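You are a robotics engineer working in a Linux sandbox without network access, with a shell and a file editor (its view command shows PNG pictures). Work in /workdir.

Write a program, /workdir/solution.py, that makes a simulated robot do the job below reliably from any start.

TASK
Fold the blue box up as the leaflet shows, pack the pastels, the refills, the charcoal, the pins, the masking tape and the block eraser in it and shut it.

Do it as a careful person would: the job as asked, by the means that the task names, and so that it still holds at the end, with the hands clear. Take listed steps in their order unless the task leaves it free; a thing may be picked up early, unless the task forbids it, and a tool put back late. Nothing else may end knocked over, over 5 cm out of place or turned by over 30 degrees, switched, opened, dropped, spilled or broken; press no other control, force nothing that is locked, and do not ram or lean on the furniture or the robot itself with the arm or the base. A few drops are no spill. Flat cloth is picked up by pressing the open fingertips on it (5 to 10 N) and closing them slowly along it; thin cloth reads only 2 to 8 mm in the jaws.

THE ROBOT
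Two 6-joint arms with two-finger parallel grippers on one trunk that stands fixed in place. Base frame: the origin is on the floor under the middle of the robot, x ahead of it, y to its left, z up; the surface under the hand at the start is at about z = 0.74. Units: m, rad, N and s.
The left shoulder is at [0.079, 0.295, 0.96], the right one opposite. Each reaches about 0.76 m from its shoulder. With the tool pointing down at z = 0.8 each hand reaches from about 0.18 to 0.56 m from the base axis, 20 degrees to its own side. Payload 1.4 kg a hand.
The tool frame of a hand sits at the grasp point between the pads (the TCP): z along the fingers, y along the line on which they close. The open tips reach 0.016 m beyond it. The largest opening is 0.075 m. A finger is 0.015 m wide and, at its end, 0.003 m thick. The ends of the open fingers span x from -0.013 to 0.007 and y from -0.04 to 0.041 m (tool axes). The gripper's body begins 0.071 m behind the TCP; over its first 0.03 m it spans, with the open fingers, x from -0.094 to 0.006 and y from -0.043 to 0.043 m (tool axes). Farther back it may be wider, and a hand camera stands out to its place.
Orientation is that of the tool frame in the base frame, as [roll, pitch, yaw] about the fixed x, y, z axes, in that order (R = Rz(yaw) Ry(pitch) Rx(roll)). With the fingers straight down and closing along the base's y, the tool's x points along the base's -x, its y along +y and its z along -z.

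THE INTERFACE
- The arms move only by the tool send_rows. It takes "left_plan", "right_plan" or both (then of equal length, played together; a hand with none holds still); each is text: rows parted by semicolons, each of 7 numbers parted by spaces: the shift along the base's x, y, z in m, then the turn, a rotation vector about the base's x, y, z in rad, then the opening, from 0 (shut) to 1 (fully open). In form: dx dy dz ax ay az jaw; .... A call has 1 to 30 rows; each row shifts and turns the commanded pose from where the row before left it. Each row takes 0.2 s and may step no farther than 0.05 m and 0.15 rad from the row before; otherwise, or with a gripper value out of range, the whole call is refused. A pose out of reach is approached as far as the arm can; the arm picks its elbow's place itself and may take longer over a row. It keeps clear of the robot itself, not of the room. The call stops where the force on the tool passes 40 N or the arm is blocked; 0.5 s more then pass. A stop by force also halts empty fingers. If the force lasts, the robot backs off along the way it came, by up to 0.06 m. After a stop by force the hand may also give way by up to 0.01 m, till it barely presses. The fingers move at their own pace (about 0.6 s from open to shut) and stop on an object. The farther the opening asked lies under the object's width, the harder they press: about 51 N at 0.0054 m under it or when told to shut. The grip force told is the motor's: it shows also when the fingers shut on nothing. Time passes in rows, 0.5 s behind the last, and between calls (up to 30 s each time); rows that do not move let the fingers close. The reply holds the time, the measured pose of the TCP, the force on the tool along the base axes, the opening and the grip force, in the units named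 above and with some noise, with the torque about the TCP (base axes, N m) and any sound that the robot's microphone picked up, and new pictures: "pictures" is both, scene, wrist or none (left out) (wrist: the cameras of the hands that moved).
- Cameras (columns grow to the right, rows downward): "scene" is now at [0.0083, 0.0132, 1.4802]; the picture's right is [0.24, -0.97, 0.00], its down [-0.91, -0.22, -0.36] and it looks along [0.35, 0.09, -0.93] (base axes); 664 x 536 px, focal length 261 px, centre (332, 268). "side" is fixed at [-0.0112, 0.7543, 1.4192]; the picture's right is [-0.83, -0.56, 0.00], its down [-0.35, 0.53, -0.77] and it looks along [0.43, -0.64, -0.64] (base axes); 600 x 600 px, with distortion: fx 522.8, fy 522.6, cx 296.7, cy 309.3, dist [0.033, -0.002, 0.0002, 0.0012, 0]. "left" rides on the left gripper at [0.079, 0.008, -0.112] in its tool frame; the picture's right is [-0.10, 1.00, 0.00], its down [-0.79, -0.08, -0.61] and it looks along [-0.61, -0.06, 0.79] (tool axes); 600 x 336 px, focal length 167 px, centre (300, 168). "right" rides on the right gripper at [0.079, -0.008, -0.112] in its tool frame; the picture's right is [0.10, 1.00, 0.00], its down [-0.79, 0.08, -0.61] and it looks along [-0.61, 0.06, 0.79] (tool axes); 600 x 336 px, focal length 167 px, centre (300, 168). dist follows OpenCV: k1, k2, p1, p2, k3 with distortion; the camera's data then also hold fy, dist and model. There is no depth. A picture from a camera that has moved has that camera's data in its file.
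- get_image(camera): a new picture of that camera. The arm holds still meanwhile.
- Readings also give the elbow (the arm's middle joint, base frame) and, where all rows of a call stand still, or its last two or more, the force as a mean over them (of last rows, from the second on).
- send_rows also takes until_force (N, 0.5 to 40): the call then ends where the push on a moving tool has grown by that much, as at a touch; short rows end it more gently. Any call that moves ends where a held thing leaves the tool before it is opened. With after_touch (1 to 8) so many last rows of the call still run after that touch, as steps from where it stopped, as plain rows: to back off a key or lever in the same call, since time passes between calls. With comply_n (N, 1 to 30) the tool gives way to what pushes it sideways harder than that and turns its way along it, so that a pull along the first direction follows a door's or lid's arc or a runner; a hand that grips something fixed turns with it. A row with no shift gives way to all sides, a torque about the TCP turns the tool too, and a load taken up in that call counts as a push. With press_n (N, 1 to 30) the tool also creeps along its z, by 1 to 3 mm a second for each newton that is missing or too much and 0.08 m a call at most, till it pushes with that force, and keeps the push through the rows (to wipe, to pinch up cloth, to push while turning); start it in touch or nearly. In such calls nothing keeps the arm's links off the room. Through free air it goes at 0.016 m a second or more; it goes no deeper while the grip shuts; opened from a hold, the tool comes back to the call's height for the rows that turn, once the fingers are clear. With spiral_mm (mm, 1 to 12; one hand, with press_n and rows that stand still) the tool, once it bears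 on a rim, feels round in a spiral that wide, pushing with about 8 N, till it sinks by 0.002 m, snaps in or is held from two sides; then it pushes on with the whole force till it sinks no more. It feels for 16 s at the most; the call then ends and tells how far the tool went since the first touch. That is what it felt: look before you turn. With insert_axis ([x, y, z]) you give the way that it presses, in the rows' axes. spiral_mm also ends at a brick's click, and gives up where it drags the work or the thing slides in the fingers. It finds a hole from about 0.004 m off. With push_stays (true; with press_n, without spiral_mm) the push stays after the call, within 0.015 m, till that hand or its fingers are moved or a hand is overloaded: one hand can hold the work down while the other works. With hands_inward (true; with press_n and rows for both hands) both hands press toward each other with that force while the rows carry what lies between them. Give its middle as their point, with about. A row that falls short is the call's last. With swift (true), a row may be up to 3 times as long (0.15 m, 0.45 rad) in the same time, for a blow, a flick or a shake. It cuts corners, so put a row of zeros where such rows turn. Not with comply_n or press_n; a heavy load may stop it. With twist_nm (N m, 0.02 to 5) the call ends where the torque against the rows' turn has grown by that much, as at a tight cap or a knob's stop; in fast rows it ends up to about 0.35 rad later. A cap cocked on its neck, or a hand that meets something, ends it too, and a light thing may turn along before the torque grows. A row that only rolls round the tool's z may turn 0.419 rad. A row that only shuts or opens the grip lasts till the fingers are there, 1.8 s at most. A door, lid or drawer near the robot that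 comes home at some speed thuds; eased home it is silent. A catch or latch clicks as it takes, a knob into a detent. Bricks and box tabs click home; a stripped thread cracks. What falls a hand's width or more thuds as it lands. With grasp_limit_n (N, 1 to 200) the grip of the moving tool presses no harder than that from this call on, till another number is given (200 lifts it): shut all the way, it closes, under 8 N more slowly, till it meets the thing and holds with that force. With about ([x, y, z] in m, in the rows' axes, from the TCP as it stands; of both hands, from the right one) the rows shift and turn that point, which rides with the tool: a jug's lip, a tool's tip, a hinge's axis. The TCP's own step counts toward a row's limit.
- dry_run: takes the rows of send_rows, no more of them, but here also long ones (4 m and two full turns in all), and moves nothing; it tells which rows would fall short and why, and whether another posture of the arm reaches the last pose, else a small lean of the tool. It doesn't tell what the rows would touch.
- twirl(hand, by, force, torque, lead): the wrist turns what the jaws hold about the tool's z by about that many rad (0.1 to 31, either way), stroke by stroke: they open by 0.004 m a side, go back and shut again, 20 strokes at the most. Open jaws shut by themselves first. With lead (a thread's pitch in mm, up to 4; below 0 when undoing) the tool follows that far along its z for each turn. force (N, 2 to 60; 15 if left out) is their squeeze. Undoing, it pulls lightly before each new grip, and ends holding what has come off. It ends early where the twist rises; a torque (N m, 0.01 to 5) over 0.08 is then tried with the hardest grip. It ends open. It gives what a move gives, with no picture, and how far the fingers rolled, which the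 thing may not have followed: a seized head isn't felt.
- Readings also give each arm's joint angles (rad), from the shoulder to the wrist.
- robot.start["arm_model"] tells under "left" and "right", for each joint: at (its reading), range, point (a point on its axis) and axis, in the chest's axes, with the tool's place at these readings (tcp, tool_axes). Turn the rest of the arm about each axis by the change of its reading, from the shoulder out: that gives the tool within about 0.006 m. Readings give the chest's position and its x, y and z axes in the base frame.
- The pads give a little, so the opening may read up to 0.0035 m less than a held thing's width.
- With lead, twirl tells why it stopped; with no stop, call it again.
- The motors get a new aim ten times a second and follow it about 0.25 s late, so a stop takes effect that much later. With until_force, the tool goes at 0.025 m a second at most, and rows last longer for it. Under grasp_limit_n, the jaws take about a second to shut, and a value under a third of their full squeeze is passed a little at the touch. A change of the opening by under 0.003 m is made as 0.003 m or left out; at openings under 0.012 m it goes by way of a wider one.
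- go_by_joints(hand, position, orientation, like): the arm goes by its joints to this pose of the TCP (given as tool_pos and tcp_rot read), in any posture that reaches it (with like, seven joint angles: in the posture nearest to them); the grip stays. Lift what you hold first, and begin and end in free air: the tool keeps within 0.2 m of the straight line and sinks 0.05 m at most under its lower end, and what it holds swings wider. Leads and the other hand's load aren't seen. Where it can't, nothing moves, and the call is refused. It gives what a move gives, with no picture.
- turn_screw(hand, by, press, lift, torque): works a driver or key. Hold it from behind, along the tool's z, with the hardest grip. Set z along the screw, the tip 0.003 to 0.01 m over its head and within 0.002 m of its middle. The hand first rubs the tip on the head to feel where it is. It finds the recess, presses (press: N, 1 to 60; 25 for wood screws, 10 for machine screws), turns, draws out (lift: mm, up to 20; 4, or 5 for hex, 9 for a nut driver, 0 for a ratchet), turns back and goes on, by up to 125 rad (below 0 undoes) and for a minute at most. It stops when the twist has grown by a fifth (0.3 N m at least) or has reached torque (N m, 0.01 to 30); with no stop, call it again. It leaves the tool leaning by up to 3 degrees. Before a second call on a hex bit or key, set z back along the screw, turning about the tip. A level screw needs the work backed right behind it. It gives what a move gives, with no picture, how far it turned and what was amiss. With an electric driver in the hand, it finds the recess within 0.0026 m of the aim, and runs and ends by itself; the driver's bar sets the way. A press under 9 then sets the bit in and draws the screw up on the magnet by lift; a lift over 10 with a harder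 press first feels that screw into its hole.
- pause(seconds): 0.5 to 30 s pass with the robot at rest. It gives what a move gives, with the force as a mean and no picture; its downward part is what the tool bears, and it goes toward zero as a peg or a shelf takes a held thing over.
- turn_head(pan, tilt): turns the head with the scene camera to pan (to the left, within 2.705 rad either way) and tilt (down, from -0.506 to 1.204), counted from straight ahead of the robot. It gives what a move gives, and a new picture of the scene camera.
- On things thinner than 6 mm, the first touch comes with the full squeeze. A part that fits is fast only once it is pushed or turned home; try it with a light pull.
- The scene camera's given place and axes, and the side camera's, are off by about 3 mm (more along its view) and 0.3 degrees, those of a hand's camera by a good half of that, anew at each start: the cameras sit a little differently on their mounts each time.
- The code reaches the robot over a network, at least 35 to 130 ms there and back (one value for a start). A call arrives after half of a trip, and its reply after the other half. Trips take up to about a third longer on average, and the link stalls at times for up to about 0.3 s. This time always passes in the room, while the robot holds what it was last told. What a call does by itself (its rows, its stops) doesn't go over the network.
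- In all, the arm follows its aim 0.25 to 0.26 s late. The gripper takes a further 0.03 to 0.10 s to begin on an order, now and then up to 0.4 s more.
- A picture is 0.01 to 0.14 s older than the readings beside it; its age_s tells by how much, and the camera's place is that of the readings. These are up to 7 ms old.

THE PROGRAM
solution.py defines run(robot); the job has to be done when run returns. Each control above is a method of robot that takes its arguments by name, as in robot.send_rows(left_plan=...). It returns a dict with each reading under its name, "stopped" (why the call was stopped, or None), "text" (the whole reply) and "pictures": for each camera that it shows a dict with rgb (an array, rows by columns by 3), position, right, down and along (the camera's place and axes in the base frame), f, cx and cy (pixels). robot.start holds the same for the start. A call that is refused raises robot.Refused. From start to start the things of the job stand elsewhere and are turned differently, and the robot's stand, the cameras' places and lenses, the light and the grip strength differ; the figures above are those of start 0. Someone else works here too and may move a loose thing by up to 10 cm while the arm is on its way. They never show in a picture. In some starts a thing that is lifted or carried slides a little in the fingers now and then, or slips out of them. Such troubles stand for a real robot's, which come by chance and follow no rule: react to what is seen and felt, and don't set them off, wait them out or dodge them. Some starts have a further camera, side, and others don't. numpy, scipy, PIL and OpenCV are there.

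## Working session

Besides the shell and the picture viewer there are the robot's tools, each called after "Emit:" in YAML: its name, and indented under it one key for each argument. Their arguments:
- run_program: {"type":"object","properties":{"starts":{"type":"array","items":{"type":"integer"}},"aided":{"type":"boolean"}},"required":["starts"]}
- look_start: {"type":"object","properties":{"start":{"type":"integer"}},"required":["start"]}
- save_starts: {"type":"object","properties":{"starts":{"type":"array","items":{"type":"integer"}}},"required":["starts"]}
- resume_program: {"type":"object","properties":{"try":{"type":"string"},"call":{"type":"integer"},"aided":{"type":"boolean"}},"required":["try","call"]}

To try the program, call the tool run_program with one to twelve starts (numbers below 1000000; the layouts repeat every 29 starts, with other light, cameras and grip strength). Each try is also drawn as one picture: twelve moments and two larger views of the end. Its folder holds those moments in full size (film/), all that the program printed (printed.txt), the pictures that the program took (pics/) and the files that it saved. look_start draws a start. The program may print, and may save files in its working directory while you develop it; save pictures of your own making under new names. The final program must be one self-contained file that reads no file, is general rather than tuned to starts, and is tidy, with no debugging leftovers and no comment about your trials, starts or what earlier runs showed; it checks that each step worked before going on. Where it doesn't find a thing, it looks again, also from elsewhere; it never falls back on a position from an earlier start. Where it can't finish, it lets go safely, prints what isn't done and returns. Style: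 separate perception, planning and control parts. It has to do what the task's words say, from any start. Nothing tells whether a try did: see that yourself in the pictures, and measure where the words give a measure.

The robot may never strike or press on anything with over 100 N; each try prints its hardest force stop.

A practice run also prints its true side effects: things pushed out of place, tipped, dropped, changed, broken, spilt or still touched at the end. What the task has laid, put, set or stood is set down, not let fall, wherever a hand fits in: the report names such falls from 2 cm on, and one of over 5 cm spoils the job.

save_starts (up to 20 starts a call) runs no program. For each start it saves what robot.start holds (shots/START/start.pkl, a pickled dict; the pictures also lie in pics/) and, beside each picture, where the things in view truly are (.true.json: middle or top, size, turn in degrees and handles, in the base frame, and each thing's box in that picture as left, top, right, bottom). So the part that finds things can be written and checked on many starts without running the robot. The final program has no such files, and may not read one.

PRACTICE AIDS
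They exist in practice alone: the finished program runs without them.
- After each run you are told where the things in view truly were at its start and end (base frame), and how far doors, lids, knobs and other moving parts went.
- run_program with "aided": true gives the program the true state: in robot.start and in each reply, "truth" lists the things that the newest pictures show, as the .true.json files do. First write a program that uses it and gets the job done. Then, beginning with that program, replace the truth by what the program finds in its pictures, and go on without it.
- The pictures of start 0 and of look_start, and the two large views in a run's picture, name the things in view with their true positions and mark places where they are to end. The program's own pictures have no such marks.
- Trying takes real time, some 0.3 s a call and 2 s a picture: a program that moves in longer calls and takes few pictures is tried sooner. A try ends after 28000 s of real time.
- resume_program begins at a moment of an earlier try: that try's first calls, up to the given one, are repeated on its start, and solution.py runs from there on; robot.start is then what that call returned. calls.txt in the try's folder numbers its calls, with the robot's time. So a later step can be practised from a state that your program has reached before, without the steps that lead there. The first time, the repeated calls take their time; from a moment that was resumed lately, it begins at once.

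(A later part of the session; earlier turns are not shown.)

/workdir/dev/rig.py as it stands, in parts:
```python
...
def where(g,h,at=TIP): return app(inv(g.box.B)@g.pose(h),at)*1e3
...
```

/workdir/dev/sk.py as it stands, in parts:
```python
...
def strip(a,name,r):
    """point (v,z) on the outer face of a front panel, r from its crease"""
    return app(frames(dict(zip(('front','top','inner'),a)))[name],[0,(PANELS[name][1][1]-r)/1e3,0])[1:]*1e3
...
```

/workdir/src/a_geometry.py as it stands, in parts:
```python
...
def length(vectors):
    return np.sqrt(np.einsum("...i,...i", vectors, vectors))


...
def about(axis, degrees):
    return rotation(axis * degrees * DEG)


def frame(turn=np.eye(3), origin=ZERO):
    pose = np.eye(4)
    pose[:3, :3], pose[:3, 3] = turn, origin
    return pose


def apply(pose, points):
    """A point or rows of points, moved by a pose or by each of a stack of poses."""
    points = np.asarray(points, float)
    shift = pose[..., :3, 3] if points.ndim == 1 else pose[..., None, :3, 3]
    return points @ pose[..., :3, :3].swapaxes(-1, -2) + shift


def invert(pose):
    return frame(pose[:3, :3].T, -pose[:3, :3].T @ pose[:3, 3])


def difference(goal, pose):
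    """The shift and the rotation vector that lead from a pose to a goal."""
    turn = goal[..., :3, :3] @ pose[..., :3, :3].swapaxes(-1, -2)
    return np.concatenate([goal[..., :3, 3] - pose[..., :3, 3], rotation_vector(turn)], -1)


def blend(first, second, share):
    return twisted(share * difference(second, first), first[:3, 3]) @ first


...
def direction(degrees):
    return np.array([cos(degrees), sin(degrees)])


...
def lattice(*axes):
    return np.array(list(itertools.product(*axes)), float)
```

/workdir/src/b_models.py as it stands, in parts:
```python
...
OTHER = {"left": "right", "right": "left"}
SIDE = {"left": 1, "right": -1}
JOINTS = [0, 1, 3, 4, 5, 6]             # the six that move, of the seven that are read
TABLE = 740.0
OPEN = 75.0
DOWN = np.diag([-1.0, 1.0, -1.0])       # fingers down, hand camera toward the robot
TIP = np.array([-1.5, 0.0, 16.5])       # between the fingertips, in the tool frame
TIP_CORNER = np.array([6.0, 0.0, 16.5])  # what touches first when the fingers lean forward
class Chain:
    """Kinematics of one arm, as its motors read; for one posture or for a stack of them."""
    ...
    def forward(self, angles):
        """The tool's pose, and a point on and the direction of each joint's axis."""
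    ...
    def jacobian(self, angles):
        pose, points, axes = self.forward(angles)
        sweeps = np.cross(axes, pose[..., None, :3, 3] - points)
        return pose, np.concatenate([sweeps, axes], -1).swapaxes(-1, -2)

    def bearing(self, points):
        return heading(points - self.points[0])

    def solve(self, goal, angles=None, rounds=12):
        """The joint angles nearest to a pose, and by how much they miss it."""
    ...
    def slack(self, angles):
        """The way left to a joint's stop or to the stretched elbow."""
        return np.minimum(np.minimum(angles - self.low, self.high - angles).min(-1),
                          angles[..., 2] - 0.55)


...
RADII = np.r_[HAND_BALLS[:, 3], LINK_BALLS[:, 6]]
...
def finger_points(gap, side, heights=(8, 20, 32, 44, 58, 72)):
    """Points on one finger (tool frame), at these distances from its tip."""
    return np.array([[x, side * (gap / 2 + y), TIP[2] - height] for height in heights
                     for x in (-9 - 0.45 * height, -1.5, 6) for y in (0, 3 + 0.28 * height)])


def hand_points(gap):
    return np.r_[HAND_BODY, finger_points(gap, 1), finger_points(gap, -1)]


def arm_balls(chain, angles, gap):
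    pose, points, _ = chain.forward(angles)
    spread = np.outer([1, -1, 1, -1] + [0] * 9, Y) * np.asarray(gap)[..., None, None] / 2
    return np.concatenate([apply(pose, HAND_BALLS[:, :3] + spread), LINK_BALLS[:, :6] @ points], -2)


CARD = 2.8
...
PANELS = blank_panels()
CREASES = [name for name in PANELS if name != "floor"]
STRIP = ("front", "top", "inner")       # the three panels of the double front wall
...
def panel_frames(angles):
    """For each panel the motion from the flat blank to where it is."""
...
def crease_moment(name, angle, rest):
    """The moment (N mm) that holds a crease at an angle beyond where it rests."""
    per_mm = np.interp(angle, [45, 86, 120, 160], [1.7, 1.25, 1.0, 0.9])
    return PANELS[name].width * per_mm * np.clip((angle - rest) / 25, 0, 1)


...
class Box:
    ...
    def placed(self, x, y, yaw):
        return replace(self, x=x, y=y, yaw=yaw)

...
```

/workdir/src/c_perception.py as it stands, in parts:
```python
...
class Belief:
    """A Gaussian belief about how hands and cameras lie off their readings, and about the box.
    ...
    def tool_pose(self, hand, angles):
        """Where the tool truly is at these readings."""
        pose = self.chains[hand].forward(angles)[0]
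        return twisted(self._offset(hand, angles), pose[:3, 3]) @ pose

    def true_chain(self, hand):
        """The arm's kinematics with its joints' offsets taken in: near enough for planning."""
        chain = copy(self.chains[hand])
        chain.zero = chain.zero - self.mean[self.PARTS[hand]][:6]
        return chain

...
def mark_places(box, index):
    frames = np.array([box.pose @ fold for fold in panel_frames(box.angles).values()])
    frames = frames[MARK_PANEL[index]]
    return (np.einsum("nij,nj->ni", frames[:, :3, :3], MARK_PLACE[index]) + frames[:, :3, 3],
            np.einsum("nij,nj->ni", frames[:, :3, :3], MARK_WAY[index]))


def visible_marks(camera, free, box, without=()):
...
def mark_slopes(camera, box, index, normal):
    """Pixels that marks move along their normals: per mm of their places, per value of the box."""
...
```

View /workdir/tmp/a.png

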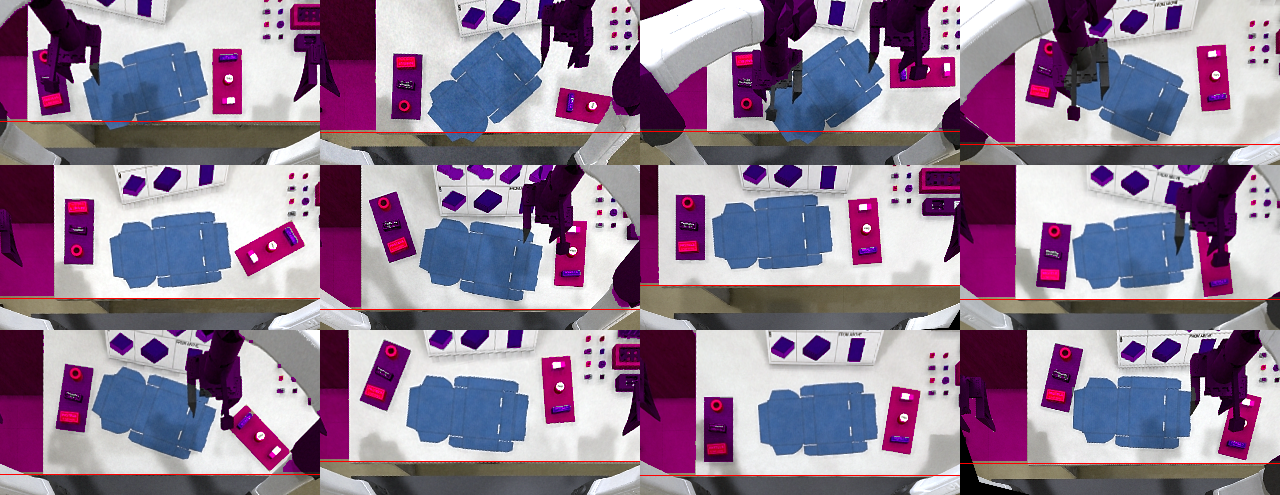

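```bash
cd /workdir; cat > src/e_planning.py <<'E'
# ======================================================================================
# Planning
# ======================================================================================

class Waypoint(NamedTuple):
    """A pose of the tool, its opening, and the load that its point `at` puts on the work."""
    pose: np.ndarray
    gap: float
    force: np.ndarray = ZERO
    at: np.ndarray = TIP
    moment: np.ndarray = ZERO

    def shifted(self, u=0, v=0, z=0):
        return Waypoint(frame(origin=(u, v, z)) @ self.pose, self.gap, at=self.at)

    def opened(self, gap):
        return self._replace(gap=gap)

    def on(self, box):
        """From the box frame to the base frame."""
        turn = box.pose[:3, :3]
        return self._replace(pose=box.pose @ self.pose, force=turn @ self.force,
                             moment=turn @ self.moment)

    @property
    def wrench(self):
        return np.r_[self.force, np.cross(self.pose[:3, :3] @ self.at, self.force) + self.moment]


def hand_at(point, yaw=0, tilt=0, roll=0, gap=0, force=ZERO, at=TIP, moment=ZERO):
    """The tool with its point `at` on a point; the fingers lean by tilt toward the yaw."""
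    turn, at = about(Z, yaw) @ about(Y, -tilt) @ about(X, roll) @ DOWN, np.array(at, float)
    return Waypoint(frame(turn, point - turn @ at), gap, np.array(force, float), at, moment)


PARKED = {hand: Waypoint(frame(DOWN, (250, 450 * SIDE[hand], 1000)), OPEN) for hand in HANDS}
HOVER = 72          # height from which the fingertips come down, over the walls


# ---- the ways to do each fold, in the box frame --------------------------------------

@dataclass
class Way:
    """One way to do a step.  Its cost is in mm of clearance that it is worth giving up."""
    hand: str
    cost: float

    def keys(self):
        """Waypoints that stand for the whole motion."""
        raise NotImplementedError

    def partner_keys(self):
        """What the other hand does meanwhile, key by key."""
        return []

    def footing(self):
        """Points that need the table under them."""
        return np.empty((0, 3))


@dataclass
class Straddle(Way):
    """The fingers stand on either side of a panel; sense tells which one is outside."""
    name: str
    angle: float
    offset: float
    sense: int

    def __post_init__(self):
        self.panel = PANELS[self.name]
        self.origin = np.r_[self.panel.hinge, 0] + self.offset * self.panel.axis
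        self.yaw = self.panel.outward - 90 * self.sense
        self.span = self.panel.depth * cos(self.angle)


@dataclass
class Pinch(Straddle):
    """Lifts a flat panel: one finger presses inside its crease, the other takes up its edge."""
    INSET, PRESS, LEVEL, ROLL = 7, 20, -3.2, 44

    def pose(self, inset, height, gap, roll, opening, press=0, share=0):
        back = 3 * (roll > 0)
        point = self.origin - (inset + back * cos(roll)) * self.panel.across + height * Z
        inner = np.array([0, -self.sense * (gap / 2 + back), TIP[2]])
        waypoint = hand_at(point, self.yaw, 0, self.sense * roll, opening, -press * Z, inner)
        return waypoint._replace(at=inner + self.sense * gap * share * Y)

    def above(self):
        return self.pose(10, HOVER, OPEN, 0, OPEN)

    def lowered(self, height, press=0):
        gap = self.INSET + self.span + 6
        return self.pose(self.INSET, height, gap, self.LEVEL, gap, press, 0.45)

    def shut(self):
        return self.pose(self.INSET - 1, CARD, self.INSET + self.span - 1, self.LEVEL, 0,
                         self.PRESS, 0.45)

    def inset(self, tool, gap):
        return (self.origin - apply(tool, [0, -self.sense * gap / 2, TIP[2]])) @ self.panel.across

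    def rolling(self, inset, gap):
        return [self.pose(inset, CARD, gap, roll, 0, self.PRESS - 3)
                for roll in np.linspace(0, self.ROLL, 10)]

    def leaving(self, inset, gap):
        return [self.pose(inset, 6, gap + 20, self.ROLL, OPEN)] * 2 + [
            self.pose(15, 14, OPEN, 0, OPEN), self.above()]

    def keys(self):
        return [self.above(), self.lowered(CARD), self.leaving(self.INSET, self.span + 7)[0]]

    def footing(self):
        return np.array([self.origin + (self.span + 8) * self.panel.across + side * self.panel.axis
                         for side in (-8, 8)])


@dataclass
class Sweep(Straddle):
    """Bends a lifted panel over, to a peak from which it springs back to upright."""
    tilt: float
    peak: float
    GAP = 45

    def pose(self, out, height, force=ZERO):
        at = [TIP_CORNER[0] * (self.tilt > 0), self.sense * self.GAP / 2, TIP[2]]
        return hand_at(self.origin + out * self.panel.across + height * Z, self.yaw, self.tilt, 0,
                       self.GAP, force, at)

    def at_angle(self, angle, effort=1):
        depth, across = self.panel.depth, self.panel.across
        moment = effort * crease_moment(self.name, angle, self.angle)
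        if angle <= 90:
            lap = np.interp(angle, [40, 70], [min(11, depth * sin(self.angle) + 0.5), 11])
            push = max(5 * effort, moment / depth / max(sin(angle), 0.6))
            return self.pose(depth * cos(angle) + CARD / 2 * sin(angle),
                             CARD / 2 + depth * sin(angle) - lap, -push * across)
        radius = depth - 11
        return self.pose(radius * cos(angle) + CARD / 2 * sin(angle),
                         CARD / 2 * (1 - cos(angle)) + radius * sin(angle),
                         moment / radius * (cos(angle) * Z - sin(angle) * across))

    def beside(self, off, up):
        return self.at_angle(self.angle).shifted(*(off * self.panel.across + up * Z))

    def above(self):
        return self.pose(self.span + 14, HOVER)

    def bending(self):
        first = np.arange(self.angle + 6, 50, 6)
        return [self.at_angle(a) for a in np.r_[first, np.linspace(max(52, self.angle), self.peak, 10)]]

    def leaving(self):
        return [self.at_angle(angle, max(0, (angle - 90) / (self.peak - 89)))
                for angle in np.arange(self.peak, 89, -22)] + [self.pose(20, HOVER)]

    def keys(self):
        return [self.above(), self.beside(14, 0), self.at_angle(90), self.at_angle(self.peak)]


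@dataclass
class EarTurn(Way):
    """Takes an ear of an upright side wall from above and turns it in; first is the hand's turn."""
    name: str
    angle: float
    first: float
    peak: float
    GAP, HEIGHT = 34, 16

    def pose(self, turn, gap, height=HEIGHT, place=None):
        hinge = PANELS[self.name].hinge
        side, end = np.sign(hinge)
        way = direction(end * (90 + side * (turn if place is None else place)))
        point = np.array([side * PANELS["far"].hinge[0], hinge[1]]) + (42 if side > 0 else 37) * way
        return hand_at(np.r_[point, height], end * (90 + side * turn) + 180 * (side > 0), gap=gap)

    def around(self, height=HEIGHT):
        return self.pose(self.first, self.GAP, height, self.angle)

    def turning(self, start, end):
        return [self.pose(turn, 0) for turn in np.linspace(start, end, int(abs(end - start) / 6) + 2)[1:]]

    def keys(self):
        return [self.around(HOVER), self.around(), self.pose(88, 22, HOVER)] + [
            self.pose(turn, 0) for turn in np.linspace(self.first, self.peak, 6)]


def strip_point(angles, beyond):
    """(v, z) on the middle plane of the front strip, beyond the inner wall's crease or before it."""
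    front, top, inner = (direction(180 - total) for total in np.cumsum(angles))
    return (np.array([PANELS["front"].hinge[1], CARD / 2]) + PANELS["front"].depth * front
            + (PANELS["top"].depth + min(beyond, 0)) * top + max(beyond, 0) * inner)


def strip_face(angles, name, beyond):
    """(v, z) on the outer face of a panel of the front strip."""
    fold = panel_frames(dict(zip(STRIP, angles)))[name]
    return apply(fold, [0, PANELS[name].hinge[1] - beyond, 0])[1:]


@dataclass
class StripWay(Way):
    angles: tuple
    offset: float
    tilt: float


@dataclass
class Crack(StripWay):
    """Wedges the front wall up and bends its two close creases, one after the other."""
    WEDGE, LOOSE = 43, 25
    ON_TOP = 1.5 - PANELS["top"].depth      # the fingertips reach just over the wall top

    def pose(self, point, slope, gap=0, moment=0, force=(0, 0)):
        at = [TIP_CORNER[0] if self.tilt else TIP[0], (CARD - max(gap, CARD)) / 2, TIP[2]]
        turn = about(X, 90 - slope) @ about(Y, -self.tilt) @ DOWN
        return Waypoint(frame(turn, np.r_[self.offset, point] - turn @ at), gap, np.r_[0, force],
                        np.array(at), -moment * X)

    def along(self, angles, beyond, gap=0, moment=0, force=(0, 0)):
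        return self.pose(strip_point(angles, beyond), sum(angles), gap, moment, force)

    def bending(self, start, end, beyond, moment, count):
        return [self.along(angles, beyond, moment=moment) for angles in np.linspace(start, end, count)[1:]]

    def approach(self):
        """Two waypoints before the inner wall's edge, then those that take the strip up."""
        if self.angles[0] > 15:
            upright = (62, *self.angles[1:])
            return [self.along(self.angles, 80, 40), self.along(self.angles, 55, 40),
                    self.along(self.angles, 25, self.LOOSE), self.along(upright, 20, self.LOOSE, force=(2, 0))]
        edge = strip_point(self.angles, PANELS["inner"].depth)
        under = min(16, (edge[1] - 5.5) / sin(self.WEDGE))
        tip = edge + under * direction(-self.WEDGE)
        return [self.pose(tip + shift, self.WEDGE, self.LOOSE) for shift in ((-25, 50), (-14, 1), (-2, 0))] + [
            self.along(angles, beyond, self.LOOSE, force=force) for angles, beyond, force in (
                ((8, 5, 32), 41 - under, (1, 2)), ((30, 6, 28), 25, (3, 1)),
                ((55, 5, 25), 20, (3, 0)), ((80, 4, 24), 16, (3, 0)))]

    def keys(self):
        return self.approach() + [self.along((35, 10, 100), 6), self.along((32, 110, 0), self.ON_TOP),
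                                  self.along((42, 65, 0), 60, 37)]


@dataclass
class Tuck(StripWay):
    """Rolls the front wall up and its inner wall over, and presses the tabs into the floor."""
    ROLL = 42

    def pose(self, point, gap, roll, force=(0, 0)):
        """The leading finger on a point."""
        return hand_at(np.r_[self.offset, point], 0, self.tilt, roll, gap, np.r_[0, force], [0, gap / 2, TIP[2]])

    def behind(self, front, force=0, off=0):
        """The trailing finger behind the front wall."""
        angles = (front, *self.angles[1:])
        if front < 90 - self.ROLL:
            point = strip_face(angles, "front", 47) + 14 * direction(self.ROLL - 90)
        else:
            point = strip_face(angles, "front", 34)
        return self.pose(point - (off, 0) + OPEN * direction(self.ROLL), OPEN, self.ROLL, (force, 0))

    def over(self, total):
        """The leading finger on the inner wall, the three creases adding up to a total."""
        extra = (total - 88 - sum(self.angles[1:])) / 2
        angles = (88, self.angles[1] + extra, self.angles[2] + extra)
        roll, push, press = (np.interp(total, [158, 180, 205, 230], values)
                             for values in ([self.ROLL, 28, 12, 0], [5, 4, 3, 1], [0, -3, -4, -4]))
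        point = strip_face(angles, "inner", 35)
        gap = min((point[0] - strip_face(angles, "front", 30)[0]) / cos(roll), OPEN)
        return self.pose(point, gap, roll, (push, press))

    def clamp(self, height, press=0):
        return self.pose((-66, height), 9.5, -1, (0, -press)).opened(0)

    def start(self):
        return self.behind(self.angles[0], 0, 9)

    def raising(self):
        return [self.behind(front, front / 17) for front in np.linspace(max(50, self.angles[0]), 86, 3)]

    def rolling(self):
        first = min(83 + sum(self.angles[1:]), 215)
        return [self.over(total) for total in np.linspace(first, 230, 4)] + [
            self.pose((-56, 22), 19.5, -1), self.clamp(22)]

    def keys(self):
        return [self.start().shifted(0, -25, 45), self.start(), *self.raising(), *self.rolling(), self.clamp(86)]


@dataclass
class WallGrip(Way):
    """Takes an upright wall from above."""
    name: str
    offset: float
    sense: int
    tilt: float

    def pose(self, height=27, gap=0):
        panel = PANELS[self.name]
        middle = np.r_[panel.hinge, height] + self.offset * panel.axis
        middle -= 3.3 * (self.name == "front") * panel.across
        return hand_at(middle, panel.outward - 90 * self.sense, self.tilt, gap=gap)

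    def keys(self):
        return [self.pose(HOVER, 40), self.pose()]


def pinches(name, angle):
    stride = PANELS[name].width / 4 if name in SIDES else 15
    return [Pinch(hand, 2 * abs(k), name, angle, k * stride, sense)
            for hand in HANDS for k in (0, -1, 1) for sense in (1, -1)]


def sweeps(name, angle, peak):
    stride = PANELS[name].width / 4 if name in SIDES else 15
    return [Sweep(hand, abs(k) + tilt / 10, name, angle, k * stride, sense, tilt, peak)
            for hand in HANDS for k in (0, -1, 1) for sense in (1, -1) for tilt in (0, 12, 25)]


def ear_turns(name, angle, peak):
    angle = max(angle, 0)
    return [EarTurn(hand, lead / 8, name, angle, angle + lead, peak)
            for hand in HANDS for lead in range(0, 49, 8)]


def cracks(angles):
    return [Crack(hand, tilt / 2, angles, -15, tilt) for hand in HANDS for tilt in (0, 10)]


def tucks(angles):
    return [Tuck(hand, abs(tilt - 10) / 4, angles, -8, tilt) for hand in HANDS for tilt in (10, 0, 20)]


def wall_grips(box):
    if is_locked(box.angles):
        names = ["front"]
    else:
        names = [side for side in SIDES if box.angles[side] > 65]
    return [WallGrip(hand, abs(offset) / 20 + tilt / 10, name, offset, sense, tilt)
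            for name in names for hand in HANDS for offset in (0, -35, 35) for sense in (1, -1)
            for tilt in (0, 15)]


def is_locked(angles):
    return angles["front"] > 83 and angles["top"] + angles["inner"] > 165


# ---- room ----------------------------------------------------------------------------

AMPLE = 20          # clearance beyond which more is no better
NO_ROOM = -99.0


def slabs(shapes):
    """The panels that stand off the table in any of these shapes: (frames, centres, half sizes)."""
    found = []
    for angles in shapes:
        for name, fold in panel_frames(angles).items():
            if fold[2, 2] < 0.98 or fold[2, 3] > 6 or name == "flap":
                corners = np.array(PANELS[name].outline)
                found.append((invert(fold), np.r_[corners.min(0) + corners.max(0), CARD] / 2,
                              np.r_[np.ptp(corners, axis=0), CARD] / 2))
    return found


def off_card(points, found, radii=0):
    return np.min([(length(np.maximum(abs(apply(fold, points) - centre) - half, 0)) - radii).min(-1)
                   for fold, centre, half in found], axis=0)


def off_trunk(balls):
    """From the platform that carries the arms."""
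    return (length(np.maximum(balls[..., [0, 2]] - (170, 868), 0)) - RADII).min(-1)


def apart(balls, others):
    squares = ((balls ** 2).sum(-1)[..., None] + (others ** 2).sum(-1)[..., None, :]
               - 2 * balls @ others.swapaxes(-1, -2))
    return (np.sqrt(abs(squares)) - RADII - RADII[:, None]).min((-1, -2))


def reach(chain, poses, gaps):
    """The room that an arm has at each of these poses, and its balls."""
    angles, miss = chain.solve(poses)
    balls = arm_balls(chain, angles, gaps)
    room = np.minimum(150 * chain.slack(angles), off_trunk(balls) + 4)
    return np.where(miss < 0.5, room, NO_ROOM), balls


def poses_of(waypoints):
    return np.array([w.pose for w in waypoints]), np.array([w.gap for w in waypoints], float)


@dataclass
class Plan:
    score: float = NO_ROOM
    room: float = NO_ROOM
    box: Box = None             # where the box has to lie
    way: Way = None
    hold: Waypoint = None       # of the other hand, which presses the box on the table
    grip: WallGrip = None       # by which the box is slid there


class Planner:
    """Chooses where the box lies, which hand does what, and how the arms get there."""
    STATION = np.array([380, -80, 0])

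    def __init__(self, belief, ground):
        self.chains = {hand: belief.true_chain(hand) for hand in HANDS}
        self.box, self.ground = belief.box, ground

    def arrange(self, ways, shapes=(), spots=(), press=0, stay=False):
        """The best of these ways, with a hold on one of the spots if there are any."""
        best = self._best([self.box], [None], [0], ways, shapes, spots, press)
        if stay or best.room >= 12 or not wall_grips(self.box):
            return best
        moved = self._best(*self._places(), ways, shapes, spots, press)
        return max(best, moved, key=lambda plan: plan.score)

    def _best(self, boxes, grips, costs, ways, shapes, spots, press):
        best = Plan()
        if not boxes:
            return best
        places = np.array([box.pose for box in boxes])
        rooms, balls = zip(*(self._room_of(way, places) for way in ways))
        rooms = np.minimum(rooms, AMPLE)
        charges = np.add.outer([way.cost for way in ways], costs)
        holds = self._holds(spots, press, shapes) if len(spots) else None
        reached = {}
        for flat in np.argsort(charges - rooms, axis=None)[:400]:
            w, p = np.unravel_index(flat, rooms.shape)
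            room, hold, charge = rooms[w, p], None, charges[w, p]
            if room - charge <= best.score:
                break
            if holds:
                key = (OTHER[ways[w].hand], p)
                if key not in reached:
                    reached[key] = self._reach_holds(key[0], places[p], holds, shapes)
                own, own_balls, index = reached[key]
                if not len(index):
                    continue
                own = np.minimum(own, apart(own_balls[:, None], balls[w][p]).min(1) - 6).clip(None, room)
                choice = np.argmax(own - holds[1][index])
                room, hold, charge = own[choice], holds[0][index[choice]], charge + holds[1][index[choice]]
            if room - charge > best.score:
                best = Plan(room - charge, room, boxes[p], ways[w], hold, grips[p])
        return best

    def _room_of(self, way, places):
        poses, gaps = poses_of(way.keys())
        room, balls = reach(self.chains[way.hand], places[:, None] @ poses, gaps)
        if way.partner_keys():
            others, other_gaps = poses_of(way.partner_keys())
            other, other_balls = reach(self.chains[OTHER[way.hand]], places[:, None] @ others, other_gaps)
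            room = np.min([room, other, apart(balls, other_balls) - 6], axis=0)
        room = room.min(1)
        points = np.vstack([apply(pose, finger_points(gap, side, (0, 20)))
                            for pose, gap in zip(poses, gaps) for side in (1, -1)])
        for low, spare in ((points[points[:, 2] < 8], 8), (points[points[:, 2] < 26], 24)):
            room = np.minimum(room, self.ground.room(apply(places, low)).min(1, initial=AMPLE) + spare)
        footing = apply(places, way.footing())[..., 0].min(1, initial=np.inf)
        return np.minimum(room, 2 * (footing - self.ground.edge)), balls

    @staticmethod
    def _holds(spots, press, shapes):
        """Waypoints that press on the spots, what each costs, and its room among the panels."""
        choices = lattice(range(len(spots)), range(-140, 141, 20), (0, 12, 22, 32, 42))
        holds = [hand_at(np.r_[spots[int(k)], CARD], yaw, tilt, 0, 15, -press * Z, TIP_CORNER)
                 for k, yaw, tilt in choices]
        room = 2 * off_card(apply(poses_of(holds)[0], hand_points(15)), slabs(shapes)) + 4
        keep = room > 8
        return list(itertools.compress(holds, keep)), (choices @ [0.4, 0, 0.05])[keep], room[keep]

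    def _reach_holds(self, hand, place, holds, shapes):
        poses = poses_of(holds[0])[0]
        room, balls = reach(self.chains[hand], place @ poses, 15)
        index = np.flatnonzero((room > 4) & (apply(place @ poses, TIP)[:, 0] > self.ground.edge + 15))
        if not len(index):
            return room[index], balls[index], index
        above = reach(self.chains[hand], frame(origin=HOVER * Z) @ place @ poses[index], 15)[0]
        links = off_card(apply(invert(place), balls[index, 8:]), slabs(shapes), RADII[8:])
        return np.min([room[index], holds[2][index], above + 6, 2 * links + 4], axis=0), balls[index], index

    def _places(self):
        """Where the box can be slid to: the boxes, the grips for it, and what each costs."""
        here = np.array([self.box.x, self.box.y, self.box.yaw])
        places = lattice(range(330, 471, 15), range(-190, 71, 15), range(-24, 25, 8))
        outline = mark_places(self.box.placed(0, 0, 0), np.arange(0, len(MARK_PANEL), 3))[0] - TABLE * Z
        outline = outline[outline[:, 2] < 24]
        least = min(8, self.ground.room(apply(self.box.pose, outline)).min() - 2)
        for share in (1, 0.5, 0.25, 0.75):
            poses = np.array([self.box.placed(*(here + share * (place - here))).pose for place in places])
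            points = apply(poses.reshape(-1, 4, 4), outline)
            places = places[(self.ground.room(points).min(1) >= (8 if share == 1 else least))
                            & (points[..., 0].max(1) < self.ground.limit + 5)
                            & (places[:, 0] > self.ground.edge + 65)]
        boxes = [self.box.placed(*place) for place in places]
        poses = np.array([box.pose for box in [self.box] + boxes])
        grips = wall_grips(self.box)
        grips = [grip for grip in grips if self._room_of(grip, poses[:1])[0][0] > 4]
        if not grips or not boxes:
            return [], [], []
        rooms = np.array([self._room_of(grip, poses)[0] for grip in grips])
        rooms = np.minimum(rooms[:, 1:], rooms[:, :1]).clip(None, AMPLE)
        choice = (rooms - [[grip.cost] for grip in grips]).argmax(0)
        costs = 3 + length((places - self.STATION) * [1, 1, 3]) / 25
        good = np.flatnonzero(rooms[choice, np.arange(len(boxes))] > 4)
        return [boxes[k] for k in good], [grips[choice[k]] for k in good], costs[good]

    def route(self, hand, postures, goal, gap):
        """Joint angles by way of which an arm gets to a goal through free air."""
        chain, start = self.chains[hand], postures[hand][0]
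        other = arm_balls(self.chains[OTHER[hand]], *postures[OTHER[hand]])
        found, body = slabs([self.box.angles]), hand_points(max(gap, postures[hand][1]))
        to_box, parked = invert(self.box.pose), chain.solve(PARKED[hand].pose)[0]

        def room(angles):
            points, balls = apply(to_box @ chain.forward(angles)[0], body), arm_balls(chain, angles, gap)
            return np.min([off_card(points, found), points[..., 2].min(-1) - 25, off_trunk(balls),
                           apart(balls, other), off_card(apply(to_box, balls[:, 8:]), found, RADII[8:])])

        def raised(angles, by):
            return chain.solve(frame(origin=by * Z) @ chain.forward(angles)[0], angles)[0]

        def worth(nodes):
            path = np.vstack([np.linspace(a, b, 14) for a, b in zip([start] + nodes, nodes)])
            return min(room(path) + 2, room(np.array([start, goal])), AMPLE) - len(nodes)

        lifts = [([], [])] + [([raised(start, by)], [raised(goal, by)]) for by in (50, 110)]
        return max((up + via + down + [goal] for via in ([], [parked]) for up, down in lifts), key=worth)

    def lookouts(self, names, cameras):
        """For each hand that can: (worth, hand, waypoint) from which the creases' angles show best."""
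        columns = [3 + CREASES.index(name) for name in names]
        carried = np.flatnonzero(CARRIED[MARK_PANEL][:, np.array(columns) - 3].any(1))
        target = mark_places(self.box, carried)[0].mean(0)
        found, to_box, results = slabs([self.box.angles]), invert(self.box.pose), []
        for hand, (camera, free) in cameras.items():
            chain = self.chains[hand]
            choices = lattice((-50, -25, 0, 25, 50), (0, 20, 40), (45, 85))
            points = [hand_at(target, chain.bearing(target) + turn, tilt, gap=OPEN, at=(12, 0, TIP[2] + off))
                      for turn, tilt, off in choices]
            points = [w.shifted(z=max(0, TABLE + HOVER - apply(w.pose, TIP)[2])) for w in points]
            poses = poses_of(points)[0]
            usable = ((reach(chain, poses, OPEN)[0] > 12)
                      & (off_card(apply(to_box @ poses, hand_points(OPEN)), found) > 20))
            ranked = []
            for waypoint in itertools.compress(points, usable):
                seeing = replace(camera, pose=waypoint.pose @ camera.pose)
                marks = visible_marks(seeing, free, self.box)
                slopes = mark_slopes(seeing, self.box, marks.index, marks.normal)[2][:, columns]
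                ranked.append((np.log((slopes ** 2).sum(0) + 0.01).mean(), hand, waypoint))
            results += [max(ranked, key=lambda entry: entry[0])] if ranked else []
        return sorted(results, key=lambda entry: -entry[0])

E
sed -i 's/^STRIP = ("front", "top", "inner") .*/SIDES = ("near", "far")\n&/' src/b_models.py
cat > src/f_control.py <<'E'
# ======================================================================================
# Control
# ======================================================================================

class Trouble(Exception):
    """An attempt that has to be broken off."""


class Slipped(Trouble):
    """What the fingers held has left them."""


class Arm:
    """Turns wanted joint angles and loads into rows, allowing for friction, sag and softness."""
    PLAY = np.array([1.2, 4.8, 3.3, 14, 11.5, 10.5]) / 1000     # rad that friction holds back
    STIFFNESS = np.array([200, 350, 250, 19, 10.5, 9]) * 1000   # N mm per rad

    def __init__(self, hand, chain, reply):
        self.hand, self.chain, self.sag = hand, chain, np.zeros(6)
        self.read(reply)
        self.opening = min(self.gap, OPEN)
        self.anchor()

    def read(self, reply):
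        roll, pitch, yaw = np.array(reply[self.hand + "_tcp_rot"]) / DEG
        pose = frame(about(Z, yaw) @ about(Y, pitch) @ about(X, roll),
                     1000 * np.array(reply[self.hand + "_tool_pos"]))
        self.angles = self.chain.solve(pose, np.array(reply[self.hand + "_joint angles"])[JOINTS])[0]
        self.gap = 1000 * reply[self.hand + "_finger_gap"]

    def anchor(self):
        """The commanded pose has become the measured one."""
        self.wanted = self.expected = self.aimed = self.commanded = self.angles
        self.goal, self.wrench = None, np.zeros(6)

    def learn_sag(self):
        """For an arm at rest in free air."""
        self.sag = self.sag + 0.7 * (self.expected - self.angles)
        self.expected = self.angles

    def row(self, angles, opening, wrench):
        lead = angles - self.expected
        self.aimed = np.where(abs(lead) > 3e-4,
                              angles + self.sag + self.PLAY * np.clip(lead / 0.0015, -1, 1), self.aimed)
        self.expected = np.clip(self.expected, self.aimed - self.sag - self.PLAY,
                                self.aimed - self.sag + self.PLAY)
        command = np.clip(self.aimed + self.chain.jacobian(angles)[1].T @ wrench / self.STIFFNESS,
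                          self.chain.low + 0.002, self.chain.high - 0.002)
        step = difference(*self.chain.forward(np.array([command, self.commanded]))[0])
        self.wanted, self.commanded, self.opening, self.wrench = angles, command, opening, wrench
        return np.r_[step[:3] / 1000, step[3:], np.clip(opening / OPEN, 0, 1)]


class Rig:
    """Moves the hands to where they should truly be.  All waypoints are in the base frame."""

    def __init__(self, robot):
        self.robot = robot
        self.belief = Belief({hand: Chain(robot.start, hand) for hand in HANDS})
        self.arms = {hand: Arm(hand, self.belief.chains[hand], robot.start) for hand in HANDS}
        self.clicks = 0

    def call(self, control, **arguments):
        try:
            reply = getattr(self.robot, control)(**arguments)
        except self.robot.Refused as refusal:
            raise Trouble(f"{control} was refused: {refusal}") from None
        if "left_tool_pos" in reply:
            for arm in self.arms.values():
                arm.read(reply)
        self.clicks += str(reply.get("heard", "")).count("click")
        return reply

    def postures(self):
        return {hand: (arm.angles, arm.gap) for hand, arm in self.arms.items()}

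    def tool(self, hand):
        return self.belief.tool_pose(hand, self.arms[hand].angles)

    def aim(self, hand):
        arm = self.arms[hand]
        return self.belief.tool_pose(hand, arm.wanted) if arm.goal is None else arm.goal

    def here(self, hand):
        return Waypoint(self.aim(hand), self.arms[hand].opening)

    def readings_for(self, hand, pose, near=None):
        if near is None:
            near = self.belief.true_chain(hand).solve(pose)[0]
        angles, miss = self.belief.readings_for(hand, pose, near)
        if miss > 6:
            raise Trouble(f"out of the {hand} hand's reach")
        return angles

    def move(self, paths, step=35, turn=0.11, dwell=0, sudden=False, **options):
        """Straight from waypoint to waypoint.  Sudden: the fingers get their opening at once."""
        tracks = {hand: [] for hand in paths}
        last = {hand: (self.aim(hand), self.arms[hand].opening, self.arms[hand].wrench) for hand in paths}
        for stage in zip(*paths.values()):
            count = 1
            for hand, end in zip(paths, stage):
                way = difference(end.pose, last[hand][0])
                count = max(count, int(np.ceil(max(length(way[:3]) / step, length(way[3:]) / turn,
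                                                   length(end.force - last[hand][2][:3]) / 8) - 1e-6)))
            for hand, end in zip(paths, stage):
                pose, gap, wrench = last[hand]
                gap = end.gap if sudden else gap
                for share in np.arange(1, count + 1) / count:
                    near = tracks[hand][-1][0] if tracks[hand] else self.arms[hand].wanted
                    tracks[hand].append((self.readings_for(hand, blend(pose, end.pose, share), near),
                                         gap + share * (end.gap - gap), wrench + share * (end.wrench - wrench)))
                last[hand] = (end.pose, end.gap, end.wrench)
        self._play(tracks, dwell, **options)
        for hand in paths:
            self.arms[hand].goal = last[hand][0]

    def swing(self, routes, goals):
        """From node to node of each route by the joints, through free air."""
        tracks = {}
        for hand, nodes in routes.items():
            legs = zip([self.arms[hand].wanted] + nodes, nodes)
            tracks[hand] = [(angles, goals[hand].gap, np.zeros(6)) for a, b in legs
                            for angles in np.linspace(a, b, int(abs(b - a).max() / 0.09) + 2)[1:]]
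        count = max(map(len, tracks.values()))
        self._play({hand: track + track[-1:] * (count - len(track)) for hand, track in tracks.items()}, 2)
        for hand in routes:
            self.arms[hand].goal = goals[hand].pose
            self.arms[hand].learn_sag()

    def settle(self, hand, rounds=1, within=1.2):
        """Nudge a hand in free air till it is where it should be."""
        self.arms[hand].learn_sag()
        for _ in range(rounds):
            if length(apply(self.tool(hand), TIP) - apply(self.aim(hand), TIP)) <= within:
                break
            self.move({hand: [self.here(hand)]}, dwell=1)
            self.arms[hand].learn_sag()

    def _play(self, tracks, dwell, carrying=False, **options):
        stages = list(zip(*tracks.values()))
        stages += stages[-1:] * dwell
        while stages:
            rows, owners = [], []
            for index, stage in enumerate(stages):
                steps = np.array([self.arms[hand].row(*point) for hand, point in zip(tracks, stage)])
                parts = int(max(length(steps[:, :3]).max() / 0.0495, length(steps[:, 3:6]).max() / 0.149)) + 1
                steps[:, :6] /= parts
                rows += [steps] * parts
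                owners += [index] * parts
            done = self._send(list(tracks), rows, carrying, options)
            stages = stages[owners[done] + 1:] if done < len(rows) else []

    def _send(self, hands, rows, carrying, options):
        """The number of rows that ran.  Card that springs out of the fingers is no trouble."""
        for first in range(0, len(rows), 30):
            plans = {hand + "_plan": "; ".join(" ".join(f"{value:.5f}" for value in row[k])
                                               for row in rows[first:first + 30])
                     for k, hand in enumerate(hands)}
            reply = self.call("send_rows", **plans, **options)
            stopped = reply["stopped"] or next((key for key in reply if "out of reach" in key), None)
            if stopped:
                for hand in hands:
                    self.arms[hand].anchor()
                if "left the tool" not in stopped:
                    raise Trouble(stopped)
                if carrying:
                    raise Slipped(stopped)
                row = re.search(r"row (\d+)", stopped)
                return first + int(row.group(1)) - 1 if row else first
        return len(rows)

E
grep -n "out of reach" -r runs/0[2-6]*/printed.txt | head -2 | cut -c1-200; grep -h SOUND runs/*/printed.txt
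```

```text
   SOUND 342 heard click, click
```

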